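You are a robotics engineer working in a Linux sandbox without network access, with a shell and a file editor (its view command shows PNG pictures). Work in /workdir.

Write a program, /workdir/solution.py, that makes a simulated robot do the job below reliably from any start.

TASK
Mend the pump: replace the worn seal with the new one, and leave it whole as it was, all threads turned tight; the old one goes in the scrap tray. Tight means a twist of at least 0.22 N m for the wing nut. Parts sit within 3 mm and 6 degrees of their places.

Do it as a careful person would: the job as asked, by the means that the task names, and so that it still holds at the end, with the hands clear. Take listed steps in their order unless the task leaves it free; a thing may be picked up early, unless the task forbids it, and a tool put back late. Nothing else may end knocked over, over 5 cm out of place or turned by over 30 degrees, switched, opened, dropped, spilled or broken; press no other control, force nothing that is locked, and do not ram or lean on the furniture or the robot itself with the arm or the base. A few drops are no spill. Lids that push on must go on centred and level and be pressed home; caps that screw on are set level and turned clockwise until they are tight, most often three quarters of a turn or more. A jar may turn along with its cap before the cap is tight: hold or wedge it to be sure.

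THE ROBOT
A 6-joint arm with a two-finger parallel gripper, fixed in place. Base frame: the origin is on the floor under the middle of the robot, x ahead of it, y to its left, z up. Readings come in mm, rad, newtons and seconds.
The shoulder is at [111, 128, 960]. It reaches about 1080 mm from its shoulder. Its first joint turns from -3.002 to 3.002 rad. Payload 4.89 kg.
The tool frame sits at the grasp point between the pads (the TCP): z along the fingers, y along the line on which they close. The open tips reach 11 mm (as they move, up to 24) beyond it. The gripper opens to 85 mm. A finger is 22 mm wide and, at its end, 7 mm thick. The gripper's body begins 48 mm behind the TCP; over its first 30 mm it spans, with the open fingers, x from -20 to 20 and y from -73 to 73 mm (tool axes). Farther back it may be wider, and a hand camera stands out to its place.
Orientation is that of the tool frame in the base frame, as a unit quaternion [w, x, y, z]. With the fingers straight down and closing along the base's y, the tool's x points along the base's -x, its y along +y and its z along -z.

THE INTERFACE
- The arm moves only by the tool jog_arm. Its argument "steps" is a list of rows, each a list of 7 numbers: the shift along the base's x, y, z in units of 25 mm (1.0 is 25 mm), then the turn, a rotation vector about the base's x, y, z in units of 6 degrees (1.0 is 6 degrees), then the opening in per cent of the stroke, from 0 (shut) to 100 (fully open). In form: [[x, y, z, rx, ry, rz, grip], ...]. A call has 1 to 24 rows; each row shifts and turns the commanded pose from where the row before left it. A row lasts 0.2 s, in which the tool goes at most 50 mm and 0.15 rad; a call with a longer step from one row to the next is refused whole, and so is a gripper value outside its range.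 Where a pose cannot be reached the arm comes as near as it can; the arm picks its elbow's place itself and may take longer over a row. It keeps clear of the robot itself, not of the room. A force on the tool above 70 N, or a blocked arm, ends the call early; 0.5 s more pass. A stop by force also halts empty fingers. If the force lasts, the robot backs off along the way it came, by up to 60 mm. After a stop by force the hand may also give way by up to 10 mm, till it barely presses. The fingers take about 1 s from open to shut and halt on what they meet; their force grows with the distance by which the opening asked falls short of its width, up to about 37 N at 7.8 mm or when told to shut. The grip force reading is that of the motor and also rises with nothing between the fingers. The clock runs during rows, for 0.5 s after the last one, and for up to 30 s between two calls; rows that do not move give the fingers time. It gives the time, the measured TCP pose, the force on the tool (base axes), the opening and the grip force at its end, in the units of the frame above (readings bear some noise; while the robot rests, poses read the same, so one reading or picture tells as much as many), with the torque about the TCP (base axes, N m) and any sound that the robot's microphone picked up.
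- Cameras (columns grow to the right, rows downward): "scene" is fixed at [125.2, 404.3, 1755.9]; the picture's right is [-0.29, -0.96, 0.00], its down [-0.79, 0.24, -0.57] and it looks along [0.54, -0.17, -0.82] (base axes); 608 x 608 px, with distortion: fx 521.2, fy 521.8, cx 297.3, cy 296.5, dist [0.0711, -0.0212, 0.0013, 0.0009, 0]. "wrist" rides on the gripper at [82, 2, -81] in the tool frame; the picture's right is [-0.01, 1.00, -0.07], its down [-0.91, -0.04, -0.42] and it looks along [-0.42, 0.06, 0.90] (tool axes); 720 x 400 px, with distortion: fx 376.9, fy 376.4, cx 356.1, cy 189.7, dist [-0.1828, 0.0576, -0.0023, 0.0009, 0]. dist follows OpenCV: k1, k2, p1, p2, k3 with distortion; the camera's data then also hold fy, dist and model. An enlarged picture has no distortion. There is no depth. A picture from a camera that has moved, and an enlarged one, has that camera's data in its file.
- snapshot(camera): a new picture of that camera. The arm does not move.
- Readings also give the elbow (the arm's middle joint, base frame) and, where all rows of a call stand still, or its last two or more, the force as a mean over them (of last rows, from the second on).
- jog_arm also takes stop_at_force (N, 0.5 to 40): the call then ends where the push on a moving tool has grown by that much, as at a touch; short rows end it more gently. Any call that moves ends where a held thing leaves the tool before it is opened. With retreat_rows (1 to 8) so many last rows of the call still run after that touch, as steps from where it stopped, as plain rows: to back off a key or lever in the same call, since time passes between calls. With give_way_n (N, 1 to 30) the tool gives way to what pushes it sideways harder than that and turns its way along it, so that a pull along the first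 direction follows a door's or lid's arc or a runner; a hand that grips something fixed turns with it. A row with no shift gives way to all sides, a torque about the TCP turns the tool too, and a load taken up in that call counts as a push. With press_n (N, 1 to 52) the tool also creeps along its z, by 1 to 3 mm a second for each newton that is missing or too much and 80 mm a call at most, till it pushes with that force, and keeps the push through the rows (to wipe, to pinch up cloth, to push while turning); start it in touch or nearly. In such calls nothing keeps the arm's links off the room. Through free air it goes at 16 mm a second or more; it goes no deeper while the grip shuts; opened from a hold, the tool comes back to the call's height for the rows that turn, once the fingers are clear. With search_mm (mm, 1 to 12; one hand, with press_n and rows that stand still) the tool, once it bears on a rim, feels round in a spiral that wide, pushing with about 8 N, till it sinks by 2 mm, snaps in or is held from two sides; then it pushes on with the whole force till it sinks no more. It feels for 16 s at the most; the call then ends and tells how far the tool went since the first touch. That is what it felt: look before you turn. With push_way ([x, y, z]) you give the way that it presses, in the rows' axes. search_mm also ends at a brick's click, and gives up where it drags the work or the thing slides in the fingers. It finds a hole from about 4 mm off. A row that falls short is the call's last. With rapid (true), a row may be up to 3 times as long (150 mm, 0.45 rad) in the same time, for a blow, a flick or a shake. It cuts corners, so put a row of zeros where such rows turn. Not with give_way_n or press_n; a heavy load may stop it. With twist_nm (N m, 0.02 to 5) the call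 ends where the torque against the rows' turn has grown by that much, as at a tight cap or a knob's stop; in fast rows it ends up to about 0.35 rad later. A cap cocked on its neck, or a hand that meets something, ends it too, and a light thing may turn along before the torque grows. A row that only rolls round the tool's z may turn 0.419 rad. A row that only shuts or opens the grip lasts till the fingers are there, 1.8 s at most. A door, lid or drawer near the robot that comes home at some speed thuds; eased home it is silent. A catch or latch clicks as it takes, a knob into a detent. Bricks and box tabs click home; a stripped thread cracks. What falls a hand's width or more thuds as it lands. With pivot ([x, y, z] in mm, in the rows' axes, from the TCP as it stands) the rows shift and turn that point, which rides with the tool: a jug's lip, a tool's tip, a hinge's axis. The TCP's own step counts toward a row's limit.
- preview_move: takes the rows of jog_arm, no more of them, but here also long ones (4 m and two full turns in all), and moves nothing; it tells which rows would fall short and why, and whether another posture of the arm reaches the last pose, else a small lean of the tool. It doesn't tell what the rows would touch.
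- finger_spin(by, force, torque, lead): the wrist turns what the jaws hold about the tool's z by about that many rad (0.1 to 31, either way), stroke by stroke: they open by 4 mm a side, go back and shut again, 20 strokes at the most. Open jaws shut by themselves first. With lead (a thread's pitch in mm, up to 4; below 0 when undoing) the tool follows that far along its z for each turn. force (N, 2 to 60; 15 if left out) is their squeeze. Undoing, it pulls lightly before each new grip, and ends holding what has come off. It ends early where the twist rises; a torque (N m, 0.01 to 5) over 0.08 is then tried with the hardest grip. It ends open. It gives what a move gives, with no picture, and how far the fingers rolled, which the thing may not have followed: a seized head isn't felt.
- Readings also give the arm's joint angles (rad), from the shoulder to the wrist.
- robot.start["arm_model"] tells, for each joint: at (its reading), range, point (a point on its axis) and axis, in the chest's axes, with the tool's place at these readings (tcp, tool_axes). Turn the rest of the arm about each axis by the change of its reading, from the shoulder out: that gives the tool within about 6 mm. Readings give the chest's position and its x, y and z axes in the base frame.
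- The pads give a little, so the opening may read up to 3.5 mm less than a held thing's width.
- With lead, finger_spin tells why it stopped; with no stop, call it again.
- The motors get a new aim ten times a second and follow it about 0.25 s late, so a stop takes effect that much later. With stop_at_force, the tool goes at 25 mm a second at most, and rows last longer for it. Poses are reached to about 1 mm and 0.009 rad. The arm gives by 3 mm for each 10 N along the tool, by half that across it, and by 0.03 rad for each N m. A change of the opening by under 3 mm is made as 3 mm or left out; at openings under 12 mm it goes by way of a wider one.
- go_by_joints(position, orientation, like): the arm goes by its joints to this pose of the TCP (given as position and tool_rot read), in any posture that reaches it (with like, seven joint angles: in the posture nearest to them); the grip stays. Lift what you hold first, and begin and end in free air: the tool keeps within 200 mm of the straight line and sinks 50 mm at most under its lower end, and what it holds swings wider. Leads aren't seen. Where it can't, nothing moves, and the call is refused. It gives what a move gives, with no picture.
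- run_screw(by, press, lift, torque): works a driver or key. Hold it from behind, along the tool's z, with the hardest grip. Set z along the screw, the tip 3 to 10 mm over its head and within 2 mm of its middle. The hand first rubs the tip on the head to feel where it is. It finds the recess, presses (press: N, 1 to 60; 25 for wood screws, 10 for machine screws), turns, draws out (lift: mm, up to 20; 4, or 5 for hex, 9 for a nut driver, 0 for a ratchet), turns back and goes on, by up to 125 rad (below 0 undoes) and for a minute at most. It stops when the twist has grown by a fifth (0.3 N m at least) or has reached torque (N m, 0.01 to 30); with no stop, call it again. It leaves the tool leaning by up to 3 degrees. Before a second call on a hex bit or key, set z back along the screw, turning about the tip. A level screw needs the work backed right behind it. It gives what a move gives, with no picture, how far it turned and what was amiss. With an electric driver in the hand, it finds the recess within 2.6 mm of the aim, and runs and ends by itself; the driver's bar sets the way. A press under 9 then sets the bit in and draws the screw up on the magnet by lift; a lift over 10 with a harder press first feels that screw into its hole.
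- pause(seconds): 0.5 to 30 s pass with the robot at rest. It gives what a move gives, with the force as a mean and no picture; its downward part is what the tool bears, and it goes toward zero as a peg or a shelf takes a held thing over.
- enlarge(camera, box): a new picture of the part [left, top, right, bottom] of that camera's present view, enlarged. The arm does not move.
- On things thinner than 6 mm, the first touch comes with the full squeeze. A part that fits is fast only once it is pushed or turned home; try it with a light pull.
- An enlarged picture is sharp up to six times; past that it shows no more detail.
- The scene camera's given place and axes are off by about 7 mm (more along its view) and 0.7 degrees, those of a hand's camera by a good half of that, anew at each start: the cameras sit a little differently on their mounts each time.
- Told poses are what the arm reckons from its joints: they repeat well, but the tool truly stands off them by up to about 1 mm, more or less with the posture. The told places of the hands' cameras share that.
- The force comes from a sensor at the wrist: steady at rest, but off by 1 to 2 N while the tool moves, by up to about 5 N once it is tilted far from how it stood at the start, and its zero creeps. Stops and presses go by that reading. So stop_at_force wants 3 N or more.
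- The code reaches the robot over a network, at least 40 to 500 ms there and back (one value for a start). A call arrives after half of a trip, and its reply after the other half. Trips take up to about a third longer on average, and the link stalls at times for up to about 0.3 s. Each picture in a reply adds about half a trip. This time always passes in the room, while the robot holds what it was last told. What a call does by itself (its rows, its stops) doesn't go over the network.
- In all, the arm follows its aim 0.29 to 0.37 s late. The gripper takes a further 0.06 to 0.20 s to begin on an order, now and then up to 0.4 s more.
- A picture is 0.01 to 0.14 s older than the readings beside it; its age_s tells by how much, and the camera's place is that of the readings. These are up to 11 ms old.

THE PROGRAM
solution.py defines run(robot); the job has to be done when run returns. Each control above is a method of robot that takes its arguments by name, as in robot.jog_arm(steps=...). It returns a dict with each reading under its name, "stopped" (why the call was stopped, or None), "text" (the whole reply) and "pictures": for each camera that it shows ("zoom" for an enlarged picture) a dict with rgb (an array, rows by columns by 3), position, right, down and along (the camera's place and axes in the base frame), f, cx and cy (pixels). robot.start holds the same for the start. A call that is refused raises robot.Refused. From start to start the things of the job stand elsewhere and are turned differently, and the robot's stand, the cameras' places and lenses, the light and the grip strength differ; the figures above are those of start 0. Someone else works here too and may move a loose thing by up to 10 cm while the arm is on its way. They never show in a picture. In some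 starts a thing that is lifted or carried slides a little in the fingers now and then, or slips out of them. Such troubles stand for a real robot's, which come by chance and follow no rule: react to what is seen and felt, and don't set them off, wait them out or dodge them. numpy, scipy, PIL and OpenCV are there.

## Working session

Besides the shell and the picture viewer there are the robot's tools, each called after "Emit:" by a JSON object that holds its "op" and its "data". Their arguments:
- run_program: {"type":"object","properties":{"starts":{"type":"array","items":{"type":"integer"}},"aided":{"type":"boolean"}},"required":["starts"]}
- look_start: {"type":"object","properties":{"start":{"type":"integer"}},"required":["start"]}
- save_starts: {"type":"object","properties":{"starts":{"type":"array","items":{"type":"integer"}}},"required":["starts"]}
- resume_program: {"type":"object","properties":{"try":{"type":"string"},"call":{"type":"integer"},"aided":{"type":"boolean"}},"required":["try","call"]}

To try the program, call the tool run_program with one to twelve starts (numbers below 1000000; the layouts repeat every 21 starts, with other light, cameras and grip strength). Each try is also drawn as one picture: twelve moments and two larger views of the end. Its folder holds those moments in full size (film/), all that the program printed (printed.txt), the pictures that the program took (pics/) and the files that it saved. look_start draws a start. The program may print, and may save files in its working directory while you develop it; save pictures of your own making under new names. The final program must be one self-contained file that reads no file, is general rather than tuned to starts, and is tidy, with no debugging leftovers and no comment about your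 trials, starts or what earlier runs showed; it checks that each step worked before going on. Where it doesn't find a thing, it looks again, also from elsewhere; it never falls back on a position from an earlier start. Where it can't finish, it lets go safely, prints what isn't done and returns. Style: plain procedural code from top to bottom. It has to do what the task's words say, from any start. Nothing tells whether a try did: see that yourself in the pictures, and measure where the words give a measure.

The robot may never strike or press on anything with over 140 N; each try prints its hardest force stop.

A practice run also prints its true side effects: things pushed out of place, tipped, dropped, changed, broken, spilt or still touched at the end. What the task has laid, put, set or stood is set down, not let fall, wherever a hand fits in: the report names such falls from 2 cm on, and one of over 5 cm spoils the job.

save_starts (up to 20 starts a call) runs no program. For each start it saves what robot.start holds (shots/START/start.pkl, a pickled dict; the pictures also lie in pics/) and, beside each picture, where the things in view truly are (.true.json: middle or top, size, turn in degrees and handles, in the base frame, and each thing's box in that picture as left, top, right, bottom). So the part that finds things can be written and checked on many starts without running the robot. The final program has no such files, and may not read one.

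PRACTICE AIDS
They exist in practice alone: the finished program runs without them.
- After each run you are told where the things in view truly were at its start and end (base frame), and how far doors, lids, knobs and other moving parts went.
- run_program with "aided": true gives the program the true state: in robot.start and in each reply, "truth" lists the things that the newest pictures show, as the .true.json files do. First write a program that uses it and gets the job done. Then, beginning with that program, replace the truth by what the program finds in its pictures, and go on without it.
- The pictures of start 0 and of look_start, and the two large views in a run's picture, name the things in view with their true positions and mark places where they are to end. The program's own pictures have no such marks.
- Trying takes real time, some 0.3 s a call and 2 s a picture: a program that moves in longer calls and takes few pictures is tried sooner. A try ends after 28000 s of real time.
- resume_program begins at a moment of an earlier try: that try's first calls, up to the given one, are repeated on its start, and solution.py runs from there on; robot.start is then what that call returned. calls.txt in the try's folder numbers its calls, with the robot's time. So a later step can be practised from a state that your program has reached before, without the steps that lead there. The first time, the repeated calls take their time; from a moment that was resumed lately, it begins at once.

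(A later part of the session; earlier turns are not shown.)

View /workdir/tmp/sc0.png

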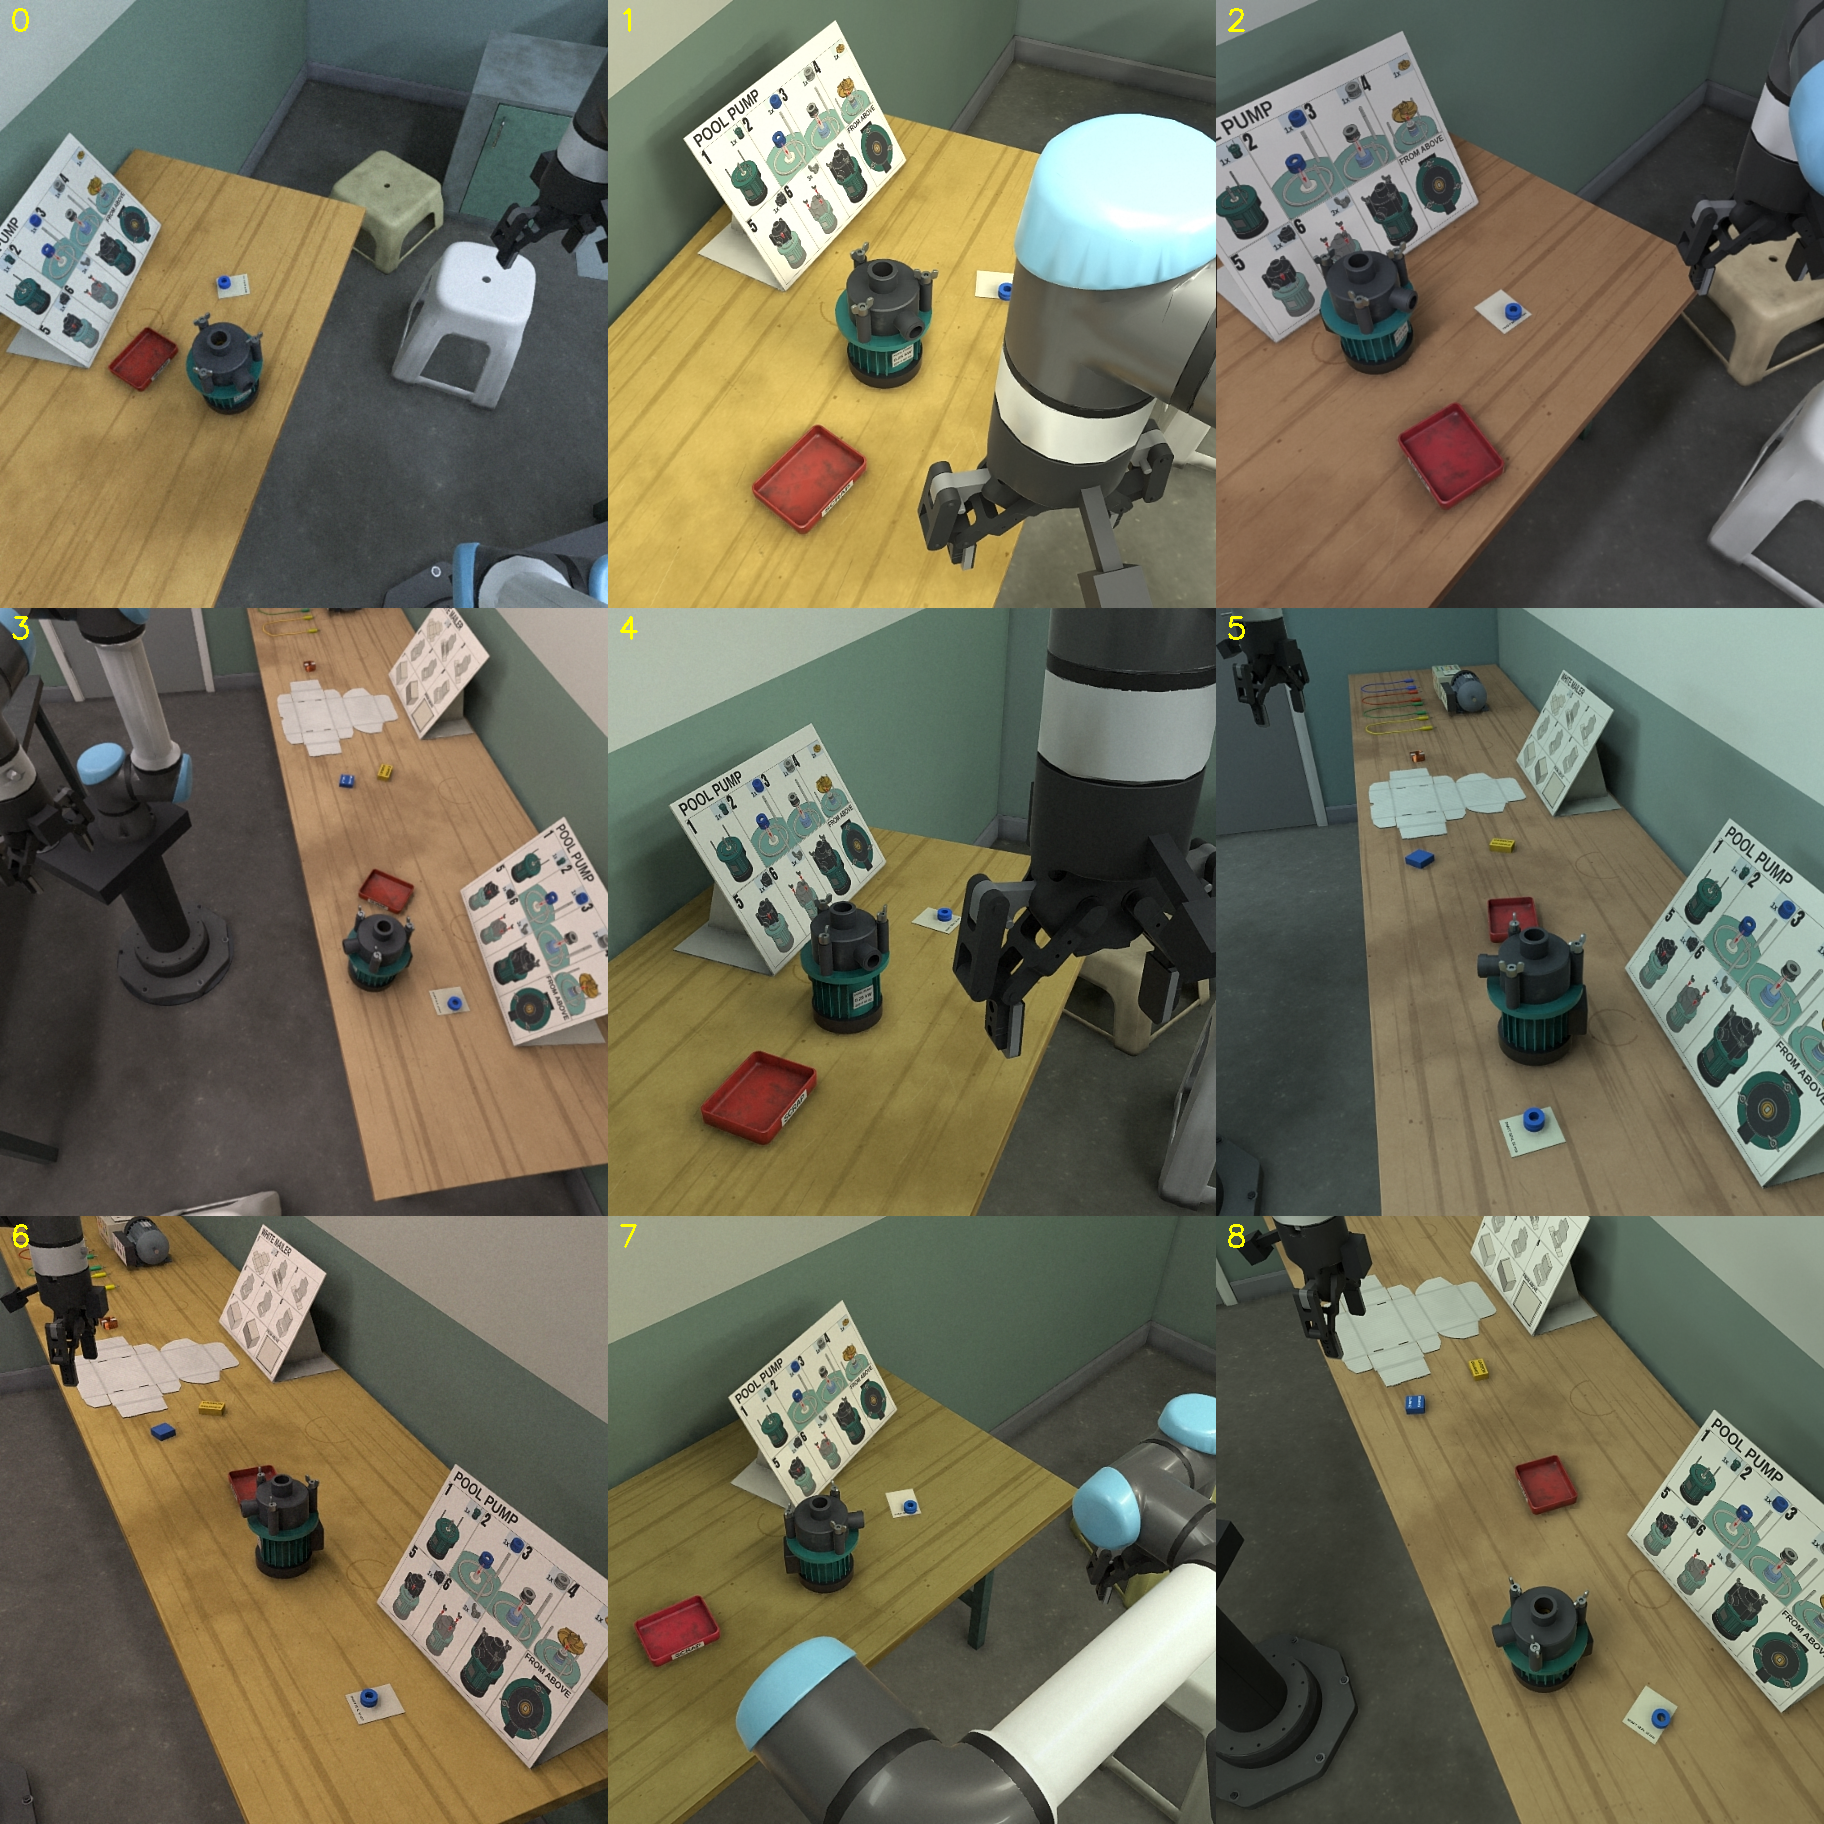

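```bash
cd /workdir; cat > solution.py <<'E'
import numpy as np, json
from scipy.spatial.transform import Rotation as Rot

def q2R(q): return Rot.from_quat([q[1],q[2],q[3],q[0]])
def down(yaw): return Rot.from_euler('z',yaw)*Rot.from_quat([0,1,0,0])
def run(robot):
    s=robot.start
    print(s.keys()); print(s.get('truth'))
    print([a for a in dir(robot) if not a.startswith('_')])
    r=robot.enlarge(camera='scene',box=[70,15,310,295]); print(r['text'], r.keys(), {k:v for k,v in r['pictures']['zoom'].items() if k!='rgb'}, r['pictures']['zoom']['rgb'].shape)
    r=robot.enlarge(camera='scene',box=[140,40,280,190])
    r=robot.enlarge(camera='scene',box=[130,130,300,290])
    r=robot.enlarge(camera='scene',box=[200,235,360,395])
    r=robot.enlarge(camera='scene',box=[225,235,335,345])
    P=np.array(s['position']); R=q2R(s['tool_rot'])
    def go(p,Rn,g=100):
        nonlocal P,R
        d=np.array(p)-P; rv=(Rn*R.inv()).as_rotvec()
        n=int(max(np.ceil(np.linalg.norm(d)/40),np.ceil(np.linalg.norm(rv)/0.14),1))
        r=robot.jog_arm(steps=[list(d/n/25)+list(np.degrees(rv)/n/6)+[g]]*n)
        print(p, r['text'], r.keys(), list(r['pictures']))
        P=np.array(r['position']); R=q2R(r['tool_rot'])
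        return r
    c=np.array([801,370,0])
    go(c+[0,0,1100],down(0))
    go(c+[0,0,1030],down(0))
    r=go(c+[0,0,990],down(0))
    print(r.get('truth'))
    r=robot.snapshot(camera='wrist'); print(r['text'], r.keys())
    r=robot.enlarge(camera='wrist',box=[200,50,500,350]); print(r['text'], r.keys(), {k:v for k,v in r['pictures']['zoom'].items() if k!='rgb'}, r['pictures']['zoom']['rgb'].shape)
    r=robot.enlarge(camera='wrist',box=[0,0,720,400]); print(r['text'], r.keys(), {k:v for k,v in r['pictures']['zoom'].items() if k!='rgb'}, r['pictures']['zoom']['rgb'].shape)
    r=robot.pause(seconds=0.5); print(r['text'], r.keys())
    r=robot.preview_move(steps=[[8,0,0,0,0,0,100],[8,0,0,0,0,0,100]]); print(r)
E
```

```text
(no output)
```

Emit:
{"op": "run_program", "data": {"starts": [1], "aided": true}}

```text
start 1: the program ran to its end; ended at 7 s after 13 calls; force stops 0; side effects: none; picture: runs/003_start1/film.png
truly, at the start (base frame, mm): pool pump motor middle [805.0, 371.0, 835.0], turned -69.0 degrees; new seal middle [889.0, 147.0, 755.0], turned -42.0 degrees; pump casing middle [796.0, 368.0, 903.0], turned -69.0 degrees; wing nut middle [856.0, 391.0, 928.0], turned 122.0 degrees; wing nut middle [756.0, 407.0, 926.0], turned -69.0 degrees; wing nut middle [792.0, 312.0, 928.0], turned 73.0 degrees; tray top [621.0, 509.0, 749.0], turned -52.0 degrees
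truly, at the end (base frame, mm): pool pump motor middle [805.0, 371.0, 835.0], turned -69.0 degrees; new seal middle [889.0, 147.0, 755.0], turned -42.0 degrees; brass impeller middle [801.0, 370.0, 904.0], turned -69.0 degrees; pump casing middle [796.0, 368.0, 903.0], turned -69.0 degrees; wing nut middle [856.0, 391.0, 928.0], turned 122.0 degrees; wing nut middle [756.0, 407.0, 926.0], turned -69.0 degrees; wing nut middle [792.0, 312.0, 928.0], turned 73.0 degrees; tray top [621.0, 509.0, 749.0], turned -52.0 degrees; scrap tray middle [621.0, 509.0, 757.0], turned -52.0 degrees; seal card middle [913.0, 153.0, 747.0], turned -20.0 degrees; pump leaflet middle [1187.0, 431.0, 873.0], turned -43.0 degrees
s': 0.026} (399, 720, 3)
clock: 7.0
position: [801.0, 369.9, 990.3]
tool_rot: [0.0, 0.0, 1.0, 0.0]
contact_force: [0.3, 0.0, 1.4]
mean force: [0.24, 0.07, 1.34]
wrist_torque: [-0.01, 0.04, 0.04]
width: 85.1
grasp_force: 0.0
joint angles: [0.3, 0.871, 0.0, 0.702, 1.574, 1.571, 0.3]
elbow: [369.1, 102.9, 1234.0]
chest position: [0.2, -0.2, 960.0]
chest axes: [[1.0, 0.0, 0.0], [0.0, 1.0, 0.0], [0.0, 0.0, 1.0]] dict_keys(['stopped', 'text', 'clock', 'position', 'tool_rot', 'contact_force', 'mean force', 'wrist_torque', 'width', 'grasp_force', 'joint angles', 'elbow', 'chest position', 'chest axes', 'truth', 'pictures'])
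{'stopped': None, 'text': 'would fall short: row 1, 2 (row 1: joint 3 at its end (1 is at the shoulder); short by 142.0 mm and 0.0 rad; no clear posture reaches the last pose from here)', 'would fall short': 'row 1, 2 (row 1: joint 3 at its end (1 is at the shoulder); short by 142.0 mm and 0.0 rad; no clear posture reaches the last pose from here)', 'truth': [{'name': 'pool pump motor', 'centre': [805.0, 371.0, 835.0], 'size': [137.0, 144.0, 180.0], 'yaw': -69.0, 'tilt': 0, 'foot_top_z': [746.0, 925.0]}, {'name': 'new seal', 'centre': [889.0, 147.0, 755.0], 'size': [28.0, 28.0, 14.0], 'yaw': -42.0, 'tilt': 0, 'foot_top_z': [748.0, 762.0]}, {'name': 'brass impeller', 'centre': [801.0, 370.0, 904.0], 'size': [79.0, 79.0, 20.0], 'yaw': -69.0, 'tilt': 0, 'foot_top_z': [894.0, 914.0]}, {'name': 'pump casing', 'centre': [796.0, 368.0, 903.0], 'size': [121.0, 147.0, 81.0], 'yaw': -69.0, 'tilt': 0, 'foot_top_z': [863.0, 944.0]}, {'name': 'wing nut', 'centre': [856.0, 391.0, 928.0], 'size': [33.0, 14.0, 20.0], 'yaw': 122.0, 'tilt': 0, 'foot_top_z': [918.0, 938.0]}, {'name': 'wing nut', 'centre': [756.0, 407.0, 926.0], 'size': [33.0, 14.0, 20.0], 'yaw': -69.0, 'tilt': 0, 'foot_top_z': [916.0, 936.0]}, {'name': 'wing nut', 'centre': [792.0, 312.0, 928.0], 'size': [33.0, 14.0, 20.0], 'yaw': 73.0, 'tilt': 0, 'foot_top_z': [918.0, 938.0]}, {'name': 'tray', 'top': [621.0, 509.0, 749.0], 'size': [123.0, 90.0], 'yaw': -52.0}, {'name': 'scrap tray', 'centre': [621.0, 509.0, 757.0], 'size': [129.0, 96.0, 24.0], 'yaw': -52.0, 'tilt': 0, 'foot_top_z': [746.0, 769.0]}, {'name': 'seal card', 'centre': [913.0, 153.0, 747.0], 'size': [60.0, 75.0, 2.0], 'yaw': -20.0, 'tilt': 0, 'foot_top_z': [746.0, 748.0]}, {'name': 'pump leaflet', 'centre': [1187.0, 431.0, 873.0], 'size': [403.0, 185.0, 255.0],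 'yaw': -43.0, 'tilt': 0, 'foot_top_z': [746.0, 1000.0]}], 'pictures': {}}
```

```bash
cd /workdir; ls runs runs/003_start1 runs/003_start1/*/; cat runs/003_start1/calls.txt; cut -c1-400 runs/003_start1/printed.txt | grep -v -E "^(chest|elbow|width|grasp)"
```

```text
runs:
003_start1

runs/003_start1:
calls.txt
film
film.png
pics
printed.txt
solution.py

runs/003_start1/film/:
00_0s.png
01_0s.png
02_0s.png
03_6s.png
04_6s.png
05_6s.png
06_6s.png
07_6s.png
08_6s.png
09_7s.png
10_7s.png
11_7s.png

runs/003_start1/pics/:
000_scene.json
000_scene.png
000_wrist.json
000_wrist.png
001_zoom.json
001_zoom.png
002_zoom.json
002_zoom.png
003_zoom.json
003_zoom.png
004_zoom.json
004_zoom.png
005_zoom.json
005_zoom.png
010_wrist.json
010_wrist.png
011_zoom.json
011_zoom.png
012_zoom.json
012_zoom.png
1 0.1 s enlarge
2 0.1 s enlarge
3 0.2 s enlarge
4 0.3 s enlarge
5 0.4 s enlarge
6 3.7 s jog_arm
7 4.8 s jog_arm
8 5.7 s jog_arm
9 5.7 s snapshot
10 5.8 s enlarge
11 5.9 s enlarge
12 7.0 s pause
13 7.0 s preview_move
dict_keys(['stopped', 'text', 'clock', 'position', 'tool_rot', 'contact_force', 'wrist_torque', 'width', 'grasp_force', 'joint angles', 'elbow', 'chest position', 'chest axes', 'truth', 'pictures', 'arm_model'])
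[{'name': 'pool pump motor', 'centre': [805.0, 371.0, 835.0], 'size': [137.0, 144.0, 180.0], 'yaw': -69.0, 'tilt': 0, 'foot_top_z': [746.0, 925.0]}, {'name': 'new seal', 'centre': [889.0, 147.0, 755.0], 'size': [28.0, 28.0, 14.0], 'yaw': -42.0, 'tilt': 0, 'foot_top_z': [748.0, 762.0]}, {'name': 'pump casing', 'centre': [796.0, 368.0, 903.0], 'size': [121.0, 147.0, 81.0], 'yaw': -69.0, 'tilt': 0, '
['Refused', 'start']
2.18 times; it has an f, cx and cy of its own dict_keys(['stopped', 'text', '2.18 times; it has an f, cx and cy of its own', 'truth', 'pictures']) {'position': array([ 103.4,  501.4, 1667.8]), 'right': array([-0.233 , -0.9725,  0.    ]), 'down': array([-0.7275,  0.1743, -0.6636]), 'along': array([ 0.6454, -0.1547, -0.7481]), 'f': 1656.9, 'cx': 541.8, 'cy': 631.3, 'age_s': 0.092} (608, 608, 3)
[ 801  370 1100] clock: 3.7
position: [801.6, 369.9, 1100.6]
tool_rot: [0.001, 0.0, 1.0, 0.0]
contact_force: [0.0, 0.3, 0.5]
wrist_torque: [-0.06, -0.01, 0.01]
joint angles: [0.3, 0.984, 0.0, 0.201, 1.187, 1.571, 0.3]
joints allow a turn about the tool's z of: [2.618, -3.316]
[ 801  370 1030] clock: 4.8
position: [800.6, 370.3, 1028.7]
tool_rot: [0.0, 0.0, 1.0, 0.0]
contact_force: [-0.4, 0.0, 0.8]
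wrist_torque: [-0.02, -0.07, 0.03]
joint angles: [0.3, 0.878, 0.0, 0.59, 1.468, 1.571, 0.302]
joints allow a turn about the tool's z of: [2.618, -3.316]
[801 370 990] clock: 5.7
position: [801.0, 369.9, 990.6]
tool_rot: [0.0, 0.0, 1.0, 0.0]
contact_force: [0.3, 0.7, 1.2]
wrist_torque: [-0.09, 0.05, 0.03]
joint angles: [0.3, 0.873, 0.0, 0.702, 1.574, 1.571, 0.3]
joints allow a turn about the tool's z of: [2.618, -3.316]
[{'name': 'pool pump motor', 'centre': [805.0, 371.0, 835.0], 'size': [137.0, 144.0, 180.0], 'yaw': -69.0, 'tilt': 0, 'foot_top_z': [746.0, 925.0]}, {'name': 'new seal', 'centre': [889.0, 147.0, 755.0], 'size': [28.0, 28.0, 14.0], 'yaw': -42.0, 'tilt': 0, 'foot_top_z': [748.0, 762.0]}, {'name': 'pump casing', 'centre': [796.0, 368.0, 903.0], 'size': [121.0, 147.0, 81.0], 'yaw': -69.0, 'tilt': 0, '
taken dict_keys(['stopped', 'text', 'taken', 'truth', 'pictures'])
1.27 times; it has an f, cx and cy of its own dict_keys(['stopped', 'text', '1.27 times; it has an f, cx and cy of its own', 'truth', 'pictures']) {'position': array([ 717.7,  371.4, 1072.8]), 'right': array([-0.0125,  0.9988, -0.046 ]), 'down': array([0.9315, 0.0283, 0.3627]), 'along': array([ 0.3637, -0.0383, -0.9308]), 'f': 562.3, 'cx': 371.7, 'cy': 183.8, 'age_s': 0.036} (399, 720, 3)
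0.83 times; it has an f, cx and cy of its own dict_keys(['stopped', 'text', '0.83 times; it has an f, cx and cy of its own', 'truth', 'pictures']) {'position': array([ 717.6,  371.5, 1072.8]), 'right': array([-0.0126,  0.9989, -0.046 ]), 'down': array([0.9314, 0.0283, 0.363 ]), 'along': array([ 0.3639, -0.0383, -0.9307]), 'f': 368.1, 'cx': 357.3, 'cy': 186.4, 'age_s': 0.026} (399, 720, 3)
clock: 7.0
position: [801.0, 369.9, 990.3]
tool_rot: [0.0, 0.0, 1.0, 0.0]
contact_force: [0.3, 0.0, 1.4]
mean force: [0.24, 0.07, 1.34]
wrist_torque: [-0.01, 0.04, 0.04]
joint angles: [0.3, 0.871, 0.0, 0.702, 1.574, 1.571, 0.3]
{'stopped': None, 'text': 'would fall short: row 1, 2 (row 1: joint 3 at its end (1 is at the shoulder); short by 142.0 mm and 0.0 rad; no clear posture reaches the last pose from here)', 'would fall short': 'row 1, 2 (row 1: joint 3 at its end (1 is at the shoulder); short by 142.0 mm and 0.0 rad; no clear posture reaches the last pose from here)', 'truth': [{'name': 'pool pump motor', 'centre': 
```

```bash
cd /workdir; cat > tmp/mont.py <<'E'
import sys, cv2, numpy as np
# usage: mont.py out cols files...
out=sys.argv[1]; cols=int(sys.argv[2]); fs=sys.argv[3:]
ims=[cv2.imread(f) for f in fs]
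h=max(i.shape[0] for i in ims); w=max(i.shape[1] for i in ims)
rows=(len(ims)+cols-1)//cols
M=np.zeros((rows*h,cols*w,3),np.uint8)
for k,(i,f) in enumerate(zip(ims,fs)):
    i=i.copy(); p=f.split('/')
    cv2.putText(i,(p[-3][:16]+' ' if len(p)>2 else '')+p[-1][:-4],(5,16),0,0.5,(0,255,255),1)
    M[(k//cols)*h:(k//cols)*h+i.shape[0],(k%cols)*w:(k%cols)*w+i.shape[1]]=i
cv2.imwrite(out,M)
E
python3 tmp/mont.py tmp/m.png 3 runs/003_start1/pics/00[2-5]_zoom.png runs/003_start1/pics/010_wrist.png runs/003_start1/pics/011_zoom.png
```

```text
(no output)
```

View /workdir/tmp/m.png

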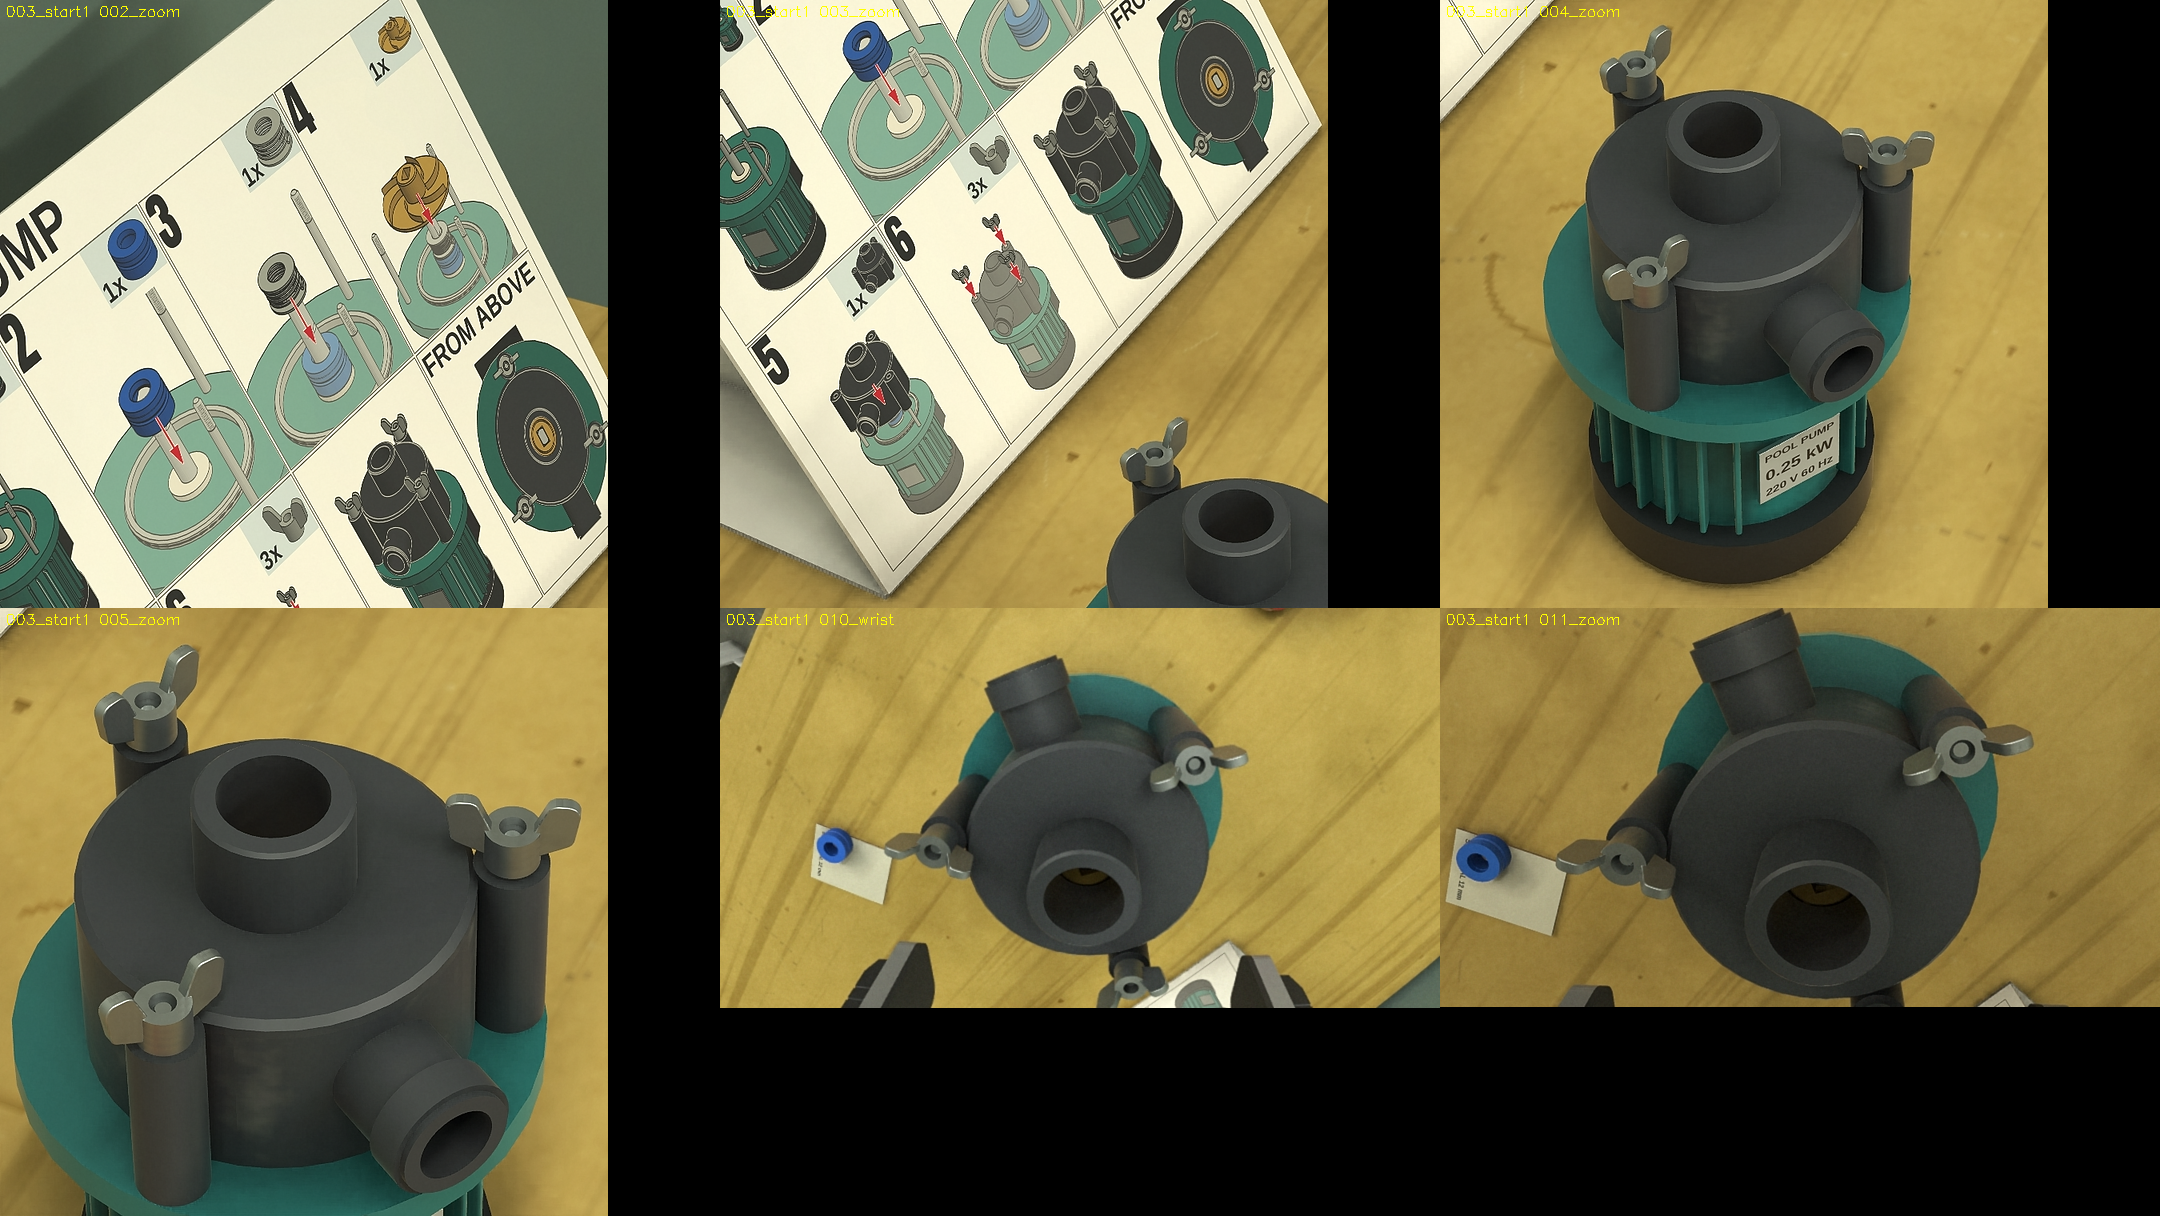

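```bash
cd /workdir; cat > tmp/kin.py <<'E'
import pickle, json, numpy as np
from scipy.spatial.transform import Rotation as Rot
from scipy.optimize import least_squares
def fk(m,q,all=False):
    R=np.eye(3); t=np.zeros(3); pts=[]; ax=[]
    for a,p,d in zip(m['axis'],m['point'],np.array(q)-m['at']):
        a=np.array(a); p=np.array(p)
        pts.append(R@p+t); ax.append(R@a)
        Q=Rot.from_rotvec(a*d).as_matrix()
        t=t+R@(p-Q@p); R=R@Q
    P=R@m['tcp']+t+[0,0,960]; T=R@np.array(m['tool_axes']).T
    return (P,T,pts,ax) if all else (P,T)
if __name__=='__main__':
    np.set_printoptions(precision=3,suppress=True)
    for s in (0,1):
        m=pickle.load(open(f'shots/{s}/start.pkl','rb'))['arm_model']
        P,T,pts,ax=fk(m,[0,0,0,0,0,np.pi/2,0],True)
        print(P,T); print(np.array(pts)); print(np.array(ax)); print(m['range'])
    print(fk(m,[0.3, 0.871, 0.0, 0.702, 1.574, 1.571, 0.3]))
    for s in range(21):
        t=json.load(open(f'shots/{s}/pics/000_scene.true.json'))['things']
        nuts=np.array([x['centre'] for x in t if x['name']=='wing nut']); c=nuts.mean(0)
        r=lambda p:round(float(np.hypot(p[0]-60,p[1])))
        seal=[x for x in t if x['name']=='new seal'][0]['centre']; tray=[x for x in t if x['name']=='tray'][0]['top']
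        mo=t[0]
        print(s,'pump r',r(c),'nuts',[r(n) for n in nuts],'seal',r(seal),'tray',r(tray),'Rn %.1f'%np.linalg.norm((nuts-c)[:,:2],axis=1).mean(),mo['size'],np.round((np.degrees(np.arctan2(*(nuts-c)[:,1::-1].T))-mo['yaw'])%360))
E
python3 tmp/kin.py
```

```text
[ 159.973  134.021 1534.995] [[-1. -0.  0.]
 [ 0.  1.  0.]
 [-0.  0. -1.]]
[[ 60.      0.      0.   ]
 [ 60.009 137.972   0.   ]
 [ 60.009 137.972   0.   ]
 [ 59.978   7.    425.025]
 [ 59.973   6.997 817.082]
 [ 59.942 133.976 817.082]
 [159.945 134.054 717.095]]
[[ 0.  0.  1.]
 [ 0.  1.  0.]
 [ 0.  0.  0.]
 [ 0.  1. -0.]
 [-0. -1. -0.]
 [-1.  0. -0.]
 [ 0.  0. -1.]]
[[-2.96706, 2.96706], [-1.65806, 1.95477], [0.0, 0.0], [0.03491, 2.86234], [-1.15192, 4.76475], [-2.96706, 2.96706], [-3.05433, 3.05433]]
[ 159.945  134.066 1534.913] [[-1.  0.  0.]
 [ 0.  1.  0.]
 [-0.  0. -1.]]
[[ 60.      0.      0.   ]
 [ 60.009 137.938   0.   ]
 [ 60.009 137.938  -0.   ]
 [ 60.033   7.031 424.987]
 [ 59.953   6.965 816.965]
 [ 59.943 134.045 816.965]
 [159.942 134.056 716.913]]
[[ 0.  0.  1.]
 [ 0.  1.  0.]
 [ 0.  0.  0.]
 [ 0.  1.  0.]
 [-0. -1.  0.]
 [-1.  0. -0.]
 [ 0.  0. -1.]]
[[-2.96706, 2.96706], [-1.65806, 1.95477], [0.0, 0.0], [0.03491, 2.86234], [-1.15192, 4.76475], [-2.96706, 2.96706], [-3.05433, 3.05433]]
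(array([801.245, 369.555, 990.918]), array([[-1.   ,  0.   ,  0.001],
       [ 0.   ,  1.   ,  0.   ],
       [-0.001,  0.   , -1.   ]]))
0 pump r 685 nuts [745, 673, 640] seal 895 tray 879 Rn 62.7 [147.0, 154.0, 192.0] [ 90. 209. 330.]
1 pump r 829 nuts [887, 806, 796] seal 842 tray 757 Rn 58.6 [137.0, 144.0, 180.0] [ 90. 210. 330.]
2 pump r 857 nuts [903, 806, 865] seal 832 tray 630 Rn 56.1 [132.0, 139.0, 173.0] [ 90. 210. 330.]
3 pump r 783 nuts [825, 724, 802] seal 978 tray 740 Rn 60.1 [141.0, 148.0, 184.0] [ 90. 210. 330.]
4 pump r 855 nuts [907, 840, 820] seal 967 tray 831 Rn 53.6 [126.0, 132.0, 164.0] [ 90. 209. 330.]
5 pump r 849 nuts [909, 816, 827] seal 879 tray 829 Rn 60.3 [142.0, 149.0, 185.0] [ 90. 210. 330.]
6 pump r 761 nuts [815, 730, 739] seal 916 tray 772 Rn 54.9 [129.0, 135.0, 168.0] [ 89. 209. 329.]
7 pump r 769 nuts [783, 715, 813] seal 903 tray 769 Rn 57.8 [135.0, 142.0, 176.0] [ 90. 210. 330.]
8 pump r 732 nuts [784, 682, 734] seal 938 tray 757 Rn 59.1 [138.0, 145.0, 181.0] [ 90. 210. 330.]
9 pump r 767 nuts [815, 769, 718] seal 977 tray 802 Rn 56.3 [132.0, 139.0, 173.0] [ 90. 210. 330.]
10 pump r 834 nuts [885, 789, 830] seal 855 tray 818 Rn 55.8 [131.0, 138.0, 171.0] [ 90. 211. 330.]
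11 pump r 811 nuts [868, 793, 774] seal 804 tray 761 Rn 58.0 [136.0, 143.0, 178.0] [ 90. 210. 330.]
12 pump r 743 nuts [776, 765, 689] seal 835 tray 776 Rn 53.4 [126.0, 132.0, 164.0] [ 91. 210. 331.]
13 pump r 736 nuts [785, 691, 735] seal 1041 tray 772 Rn 54.6 [128.0, 134.0, 167.0] [ 90. 210. 329.]
14 pump r 835 nuts [859, 869, 779] seal 865 tray 813 Rn 56.4 [132.0, 139.0, 173.0] [ 90. 210. 329.]
15 pump r 732 nuts [729, 684, 789] seal 949 tray 762 Rn 61.2 [144.0, 151.0, 188.0] [ 90. 210. 330.]
16 pump r 788 nuts [845, 772, 752] seal 939 tray 860 Rn 57.3 [134.0, 141.0, 175.0] [ 90. 210. 330.]
17 pump r 829 nuts [850, 770, 870] seal 1057 tray 806 Rn 60.1 [141.0, 148.0, 184.0] [ 90. 210. 330.]
18 pump r 787 nuts [840, 747, 777] seal 908 tray 857 Rn 55.5 [130.0, 137.0, 170.0] [ 89. 209. 330.]
19 pump r 750 nuts [789, 696, 769] seal 842 tray 784 Rn 55.2 [129.0, 136.0, 169.0] [ 91. 211. 331.]
20 pump r 818 nuts [859, 837, 761] seal 871 tray 782 Rn 58.7 [138.0, 145.0, 180.0] [ 90. 210. 330.]
```

```bash
cd /workdir; cat > tmp/lib0.py <<'E'
import numpy as np, json, time
from scipy.spatial.transform import Rotation as Rot
np.set_printoptions(precision=2,suppress=True,linewidth=200)
S={}
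def q2R(q): return Rot.from_quat([q[1],q[2],q[3],q[0]])
def down(yaw,lean=0): return Rot.from_euler('z',yaw,degrees=True)*Rot.from_euler('y',-lean,degrees=True)*Rot.from_quat([0,1,0,0])
SK=('clock','position','tool_rot','contact_force','wrist_torque','width','grasp_force','joint angles','elbow','chest position','chest axes','mean force',"joints allow")
def note(r,tag=''):
    S['r']=r
    if 'position' in r:
        S['P']=np.array(r['position']); S['R']=q2R(r['tool_rot'])
    e=(S['R']*down(0).inv()).as_euler('xyz',degrees=True)
    extra=[l for l in r['text'].split('\n') if not l.startswith(SK)]
    print(tag,'t',r.get('clock'),'P',S['P'],'e',e,'F',r.get('mean force',r.get('contact_force')),'T',r.get('wrist_torque'),'w',r.get('width'),'g',r.get('grasp_force'),r['stopped'],extra)
    return r
def init(robot):
    S['robot']=robot; S['g']=100; note(robot.start,'start')
def jog(rows,tag='jog',**k): return note(S['robot'].jog_arm(steps=[[float(x) for x in r] for r in rows],**k),tag)
def go(p=None,Rn=None,g=None,v=40,w=0.14,still=0,**k):
    if g is not None: S['g']=g
    d=np.zeros(3) if p is None else np.array(p)-S['P']
    rv=np.zeros(3) if Rn is None else (Rn*S['R'].inv()).as_rotvec()
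    n=int(max(np.ceil(np.linalg.norm(d)/v),np.ceil(np.linalg.norm(rv)/w),1))
    rows=[list(d/n/25)+list(np.degrees(rv)/n/6)+[S['g']]]*n+[[0]*6+[S['g']]]*still
    while rows:
        r=jog(rows[:24],'go',**k); rows=rows[24:]
        if r['stopped']: break
    return r
def rel(d,**k): return go(S['P']+d,**k)
def grip(mm,n=2):
    S['g']=mm/85*100
    return jog([[0]*6+[S['g']]]*n,'grip')
def snap(c='wrist'):
    r=S['robot'].snapshot(camera=c); S['truth']=r.get('truth'); return r['pictures'][c]
def zoom(c,box):
    r=S['robot'].enlarge(camera=c,box=[int(b) for b in box]); S['truth']=r.get('truth'); return r['pictures']['zoom']
def proj(p,X):
    d=np.array(X,float)-p['position']; z=d@p['along']
    return np.array([p['cx']+p['f']*(d@p['right'])/z,p['cy']+p['f']*(d@p['down'])/z])
def szoom(X,h=50):
    if 'scene' not in S: S['scene']=snap('scene')
    u=np.clip(proj(S['scene'],X),h,608-h); return zoom('scene',[u[0]-h,u[1]-h,u[0]+h,u[1]+h])
def truth(*names):
    for t in S['truth']:
        if not names or any(n in t['name'] for n in names): print('   TRUE',{k:v for k,v in t.items() if k!='box'})
E
cat tmp/lib0.py - > solution.py <<'E'
def run(robot):
    init(robot)
    n=np.array([787,-104,930.])
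    go(n+[0,0,100],down(-64),g=35,still=3)
    for i in range(6): jog([[0.3/25,0,0,0,0,0,35]],'tiny')
    for i in range(3): jog([[0,0,0,0,0,0,35]],'zero')
    for i in range(3):
        jog([[0,2,0,0,0,0,35]],'fast+'); jog([[0,-2,0,0,0,0,35]],'fast-')
    jog([[0,2,0,0,0,0,35]],'fast+')
    note(robot.pause(seconds=0.5)); note(robot.pause(seconds=1)); note(robot.pause(seconds=2))
    for i in range(3): jog([[0,0,0,0,0,0,35]],'zero')
    go(n+[0,0,50],down(-64),still=3); snap()
    go(n+[0,0,16],down(-64),v=10,still=2,stop_at_force=8); snap(); szoom(n)
    grip(0); snap(); szoom(n); truth('nut')
    for i in range(3):
        t=time.time()
        r=note(robot.finger_spin(by=-6.28,lead=-1.0),'spin'); print(time.time()-t)
        snap(); szoom(n); truth('nut','motor')
E
```

```text
(no output)
```

Emit:
{"op": "run_program", "data": {"starts": [8], "aided": true}}

```text
start 8: the program ran to its end; ended at 150 s after 41 calls; force stops 0; side effects: the hand isn't clear of pp casing; pp nut2 was turned back after it was tightened; picture: runs/004_start8/film.png
truly, at the start (base frame, mm): pool pump motor middle [794.0, -43.0, 839.0], turned -64.0 degrees; new seal middle [991.0, -116.0, 757.0], turned -22.0 degrees; brass impeller middle [791.0, -45.0, 908.0], turned -64.0 degrees; pump casing middle [786.0, -47.0, 907.0], turned -64.0 degrees; wing nut middle [844.0, -19.0, 931.0], turned 56.0 degrees; wing nut middle [742.0, -12.0, 932.0], turned -49.0 degrees; wing nut middle [787.0, -104.0, 930.0], turned -64.0 degrees; tray top [738.0, 337.0, 752.0], turned -61.0 degrees
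truly, at the end (base frame, mm): pool pump motor middle [794.0, -43.0, 839.0], turned -64.0 degrees; new seal middle [991.0, -116.0, 757.0], turned -22.0 degrees; pump casing middle [786.0, -47.0, 907.0], turned -64.0 degrees; wing nut middle [844.0, -19.0, 931.0], turned 56.0 degrees; wing nut middle [742.0, -12.0, 932.0], turned -49.0 degrees; wing nut middle [787.0, -104.0, 931.0], turned 137.0 degrees; tray top [738.0, 337.0, 752.0], turned -61.0 degrees; seal card middle [975.0, -109.0, 749.0], turned -28.0 degrees; pump leaflet middle [1119.0, 144.0, 878.0], turned -50.0 degrees
t_top_z': [922.0, 942.0]}
   TRUE {'name': 'wing nut', 'centre': [787.0, -104.0, 930.0], 'size': [33.0, 14.0, 20.0], 'yaw': -64.0, 'tilt': 0, 'foot_top_z': [920.0, 940.0]}
spin t 79.0 P [ 786.7 -103.3  947.5] e [ -0.16   0.04 116.15] F [-0.63, -0.09, -0.85] T [0.03, -0.12, -0.01] w 22.3 g 0.2 None ['fingers rolled: -6.283', 'strokes: 5']
74.27747130393982
   TRUE {'name': 'pool pump motor', 'centre': [794.0, -43.0, 839.0], 'size': [138.0, 145.0, 181.0], 'yaw': -64.0, 'tilt': 0, 'foot_top_z': [748.0, 929.0]}
   TRUE {'name': 'wing nut', 'centre': [844.0, -19.0, 931.0], 'size': [33.0, 14.0, 20.0], 'yaw': 56.0, 'tilt': 0, 'foot_top_z': [921.0, 942.0]}
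   TRUE {'name': 'wing nut', 'centre': [742.0, -12.0, 932.0], 'size': [33.0, 14.0, 20.0], 'yaw': -49.0, 'tilt': 0, 'foot_top_z': [922.0, 942.0]}
   TRUE {'name': 'wing nut', 'centre': [787.0, -104.0, 931.0], 'size': [33.0, 14.0, 20.0], 'yaw': 138.0, 'tilt': 0, 'foot_top_z': [920.0, 941.0]}
spin t 113.8 P [ 787.  -103.8  948.3] e [  0.02  -0.26 115.99] F [-0.48, -0.35, -0.77] T [0.06, -0.08, 0.0] w 20.4 g 0.1 None ['fingers rolled: -6.283', 'strokes: 3']
78.11320281028748
   TRUE {'name': 'pool pump motor', 'centre': [794.0, -43.0, 839.0], 'size': [138.0, 145.0, 181.0], 'yaw': -64.0, 'tilt': 0, 'foot_top_z': [748.0, 929.0]}
   TRUE {'name': 'wing nut', 'centre': [844.0, -19.0, 931.0], 'size': [33.0, 14.0, 20.0], 'yaw': 56.0, 'tilt': 0, 'foot_top_z': [921.0, 942.0]}
   TRUE {'name': 'wing nut', 'centre': [742.0, -12.0, 932.0], 'size': [33.0, 14.0, 20.0], 'yaw': -49.0, 'tilt': 0, 'foot_top_z': [922.0, 942.0]}
   TRUE {'name': 'wing nut', 'centre': [787.0, -104.0, 931.0], 'size': [33.0, 14.0, 20.0], 'yaw': 138.0, 'tilt': 0, 'foot_top_z': [920.0, 941.0]}
spin t 149.4 P [ 787.  -103.6  948.7] e [  0.22  -0.13 115.73] F [-0.31, 0.13, -0.93] T [-0.01, -0.04, -0.01] w 21.1 g 0.1 None ['fingers rolled: -6.283', 'strokes: 3']
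88.03484678268433
   TRUE {'name': 'pool pump motor', 'centre': [794.0, -43.0, 839.0], 'size': [138.0, 145.0, 181.0], 'yaw': -64.0, 'tilt': 0, 'foot_top_z': [748.0, 929.0]}
   TRUE {'name': 'wing nut', 'centre': [844.0, -19.0, 931.0], 'size': [33.0, 14.0, 20.0], 'yaw': 56.0, 'tilt': 0, 'foot_top_z': [921.0, 942.0]}
   TRUE {'name': 'wing nut', 'centre': [742.0, -12.0, 932.0], 'size': [33.0, 14.0, 20.0], 'yaw': -49.0, 'tilt': 0, 'foot_top_z': [922.0, 942.0]}
   TRUE {'name': 'wing nut', 'centre': [787.0, -104.0, 931.0], 'size': [33.0, 14.0, 20.0], 'yaw': 137.0, 'tilt': 0, 'foot_top_z': [920.0, 941.0]}
```

```bash
cd /workdir; grep -v TRUE runs/004_start8/printed.txt; python3 tmp/mont.py tmp/m.png 3 $(ls runs/004_start8/pics/*.png | tail -n +3 | grep -v scene | head -9)
```

```text
start t 0.0 P [ 494.7  172.3 1232.8] e [0. 0. 0.] F [-0.1, 0.2, -0.3] T [-0.03, 0.01, 0.0] w 85.2 g 0.0 None []
go t 3.8 P [ 786.9 -103.7 1029.7] e [  0.02  -0.26 -64.01] F [0.13, -0.29, -0.41] T [0.03, -0.03, 0.01] w 29.5 g 0.1 None []
tiny t 4.8 P [ 786.9 -103.6 1029.8] e [  0.02  -0.26 -64.01] F [-0.3, -0.2, -0.3] T [0.04, -0.02, 0.01] w 29.5 g 0.0 None []
tiny t 5.9 P [ 788.1 -103.3 1029.9] e [  0.02  -0.26 -64.01] F [-0.4, 0.1, -0.3] T [-0.03, -0.05, 0.01] w 29.5 g 0.0 None []
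tiny t 7.0 P [ 788.1 -103.3 1029.9] e [  0.02  -0.26 -64.01] F [-0.5, -0.1, -0.4] T [0.0, -0.06, 0.0] w 29.5 g 0.1 None []
tiny t 8.0 P [ 788.1 -103.3 1029.9] e [  0.02  -0.26 -64.01] F [-0.6, 0.0, -0.3] T [-0.02, -0.08, 0.01] w 29.5 g 0.1 None []
tiny t 9.1 P [ 788.9 -103.  1029.9] e [  0.02  -0.26 -64.01] F [-0.4, 0.3, 0.0] T [-0.04, -0.06, 0.01] w 29.5 g 0.0 None []
tiny t 10.1 P [ 788.9 -103.1 1030. ] e [  0.02  -0.26 -64.01] F [-0.4, 0.1, -0.1] T [-0.02, -0.05, 0.01] w 29.5 g 0.0 None []
zero t 11.2 P [ 788.9 -103.1 1030. ] e [  0.02  -0.26 -64.01] F [-0.51, 0.16, -0.11] T [-0.02, -0.1, 0.01] w 29.5 g 0.0 None []
zero t 12.3 P [ 788.9 -103.1 1030. ] e [  0.02  -0.26 -64.01] F [-0.51, 0.17, -0.09] T [-0.02, -0.05, 0.01] w 29.5 g 0.0 None []
zero t 13.4 P [ 788.9 -103.1 1030. ] e [  0.02  -0.26 -64.01] F [-0.51, 0.15, -0.09] T [-0.02, -0.07, 0.0] w 29.5 g 0.0 None []
fast+ t 15.5 P [ 789.   -54.6 1030.2] e [  0.06  -0.1  -64.01] F [-0.3, -0.4, 0.1] T [0.06, -0.06, 0.0] w 29.5 g 0.1 None []
fast- t 17.4 P [ 789.  -102.8 1030. ] e [  0.06  -0.1  -64.01] F [-0.4, 0.1, -0.3] T [-0.01, -0.07, 0.0] w 29.5 g 0.1 None []
fast+ t 19.4 P [ 788.9  -55.  1030. ] e [  0.06  -0.1  -64.01] F [-0.5, 0.1, -0.6] T [-0.03, -0.06, 0.01] w 29.5 g 0.0 None []
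fast- t 21.3 P [ 789.3 -103.7 1029.5] e [  0.06  -0.1  -63.91] F [-0.2, 0.2, 0.1] T [-0.02, -0.01, 0.0] w 29.5 g 0.0 None []
fast+ t 23.2 P [ 789.   -54.2 1029.9] e [  0.06  -0.1  -64.01] F [-0.3, -0.5, -1.0] T [0.06, -0.03, -0.02] w 29.5 g 0.0 None []
fast- t 25.2 P [ 789.2 -103.6 1030.4] e [  0.06  -0.1  -63.85] F [-0.1, 0.4, -0.5] T [-0.06, -0.02, -0.01] w 29.5 g 0.1 None []
fast+ t 26.4 P [ 788.7  -53.2 1029.5] e [  0.02  -0.26 -63.85] F [-0.2, -0.3, 0.0] T [0.04, -0.03, 0.01] w 29.5 g 0.1 None []
 t 27.6 P [ 788.7  -53.2 1029.5] e [  0.06  -0.1  -64.01] F [-0.26, -0.32, 0.15] T [0.04, -0.04, 0.01] w 29.5 g 0.1 None []
 t 29.3 P [ 788.7  -53.2 1029.5] e [  0.06  -0.1  -64.01] F [-0.24, -0.35, 0.13] T [0.07, -0.03, 0.01] w 29.5 g 0.1 None []
 t 32.1 P [ 788.7  -53.2 1029.5] e [  0.06  -0.1  -64.01] F [-0.25, -0.37, 0.11] T [0.08, -0.05, 0.01] w 29.5 g 0.1 None []
zero t 33.1 P [ 788.7  -53.2 1029.5] e [  0.06  -0.1  -64.01] F [-0.21, -0.39, 0.11] T [0.04, -0.04, 0.01] w 29.5 g 0.1 None []
zero t 34.2 P [ 788.7  -53.2 1029.5] e [  0.06  -0.1  -64.01] F [-0.2, -0.38, 0.11] T [0.06, -0.03, 0.02] w 29.5 g 0.0 None []
zero t 35.2 P [ 788.7  -53.2 1029.5] e [  0.06  -0.1  -64.01] F [-0.19, -0.39, 0.11] T [0.09, -0.03, 0.02] w 29.5 g 0.0 None []
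go t 37.1 P [ 787.6 -104.3  979.8] e [ -0.06   0.1  -63.85] F [-0.34, -0.15, -0.32] T [0.01, -0.03, 0.0] w 29.5 g 0.1 None []
go t 40.1 P [ 786.5 -103.7  946.6] e [ -0.06   0.1  -63.85] F [-0.38, 0.15, -0.34] T [-0.05, -0.05, 0.01] w 29.5 g 0.0 None []
grip t 43.0 P [ 786.8 -103.5  946.7] e [ -0.06   0.1  -63.85] F [0.38, 0.6, -0.25] T [-0.04, -0.13, 0.01] w 13.9 g 40.0 None []
spin t 79.0 P [ 786.7 -103.3  947.5] e [ -0.16   0.04 116.15] F [-0.63, -0.09, -0.85] T [0.03, -0.12, -0.01] w 22.3 g 0.2 None ['fingers rolled: -6.283', 'strokes: 5']
74.27747130393982
spin t 113.8 P [ 787.  -103.8  948.3] e [  0.02  -0.26 115.99] F [-0.48, -0.35, -0.77] T [0.06, -0.08, 0.0] w 20.4 g 0.1 None ['fingers rolled: -6.283', 'strokes: 3']
78.11320281028748
spin t 149.4 P [ 787.  -103.6  948.7] e [  0.22  -0.13 115.73] F [-0.31, 0.13, -0.93] T [-0.01, -0.04, -0.01] w 21.1 g 0.1 None ['fingers rolled: -6.283', 'strokes: 3']
88.03484678268433
```

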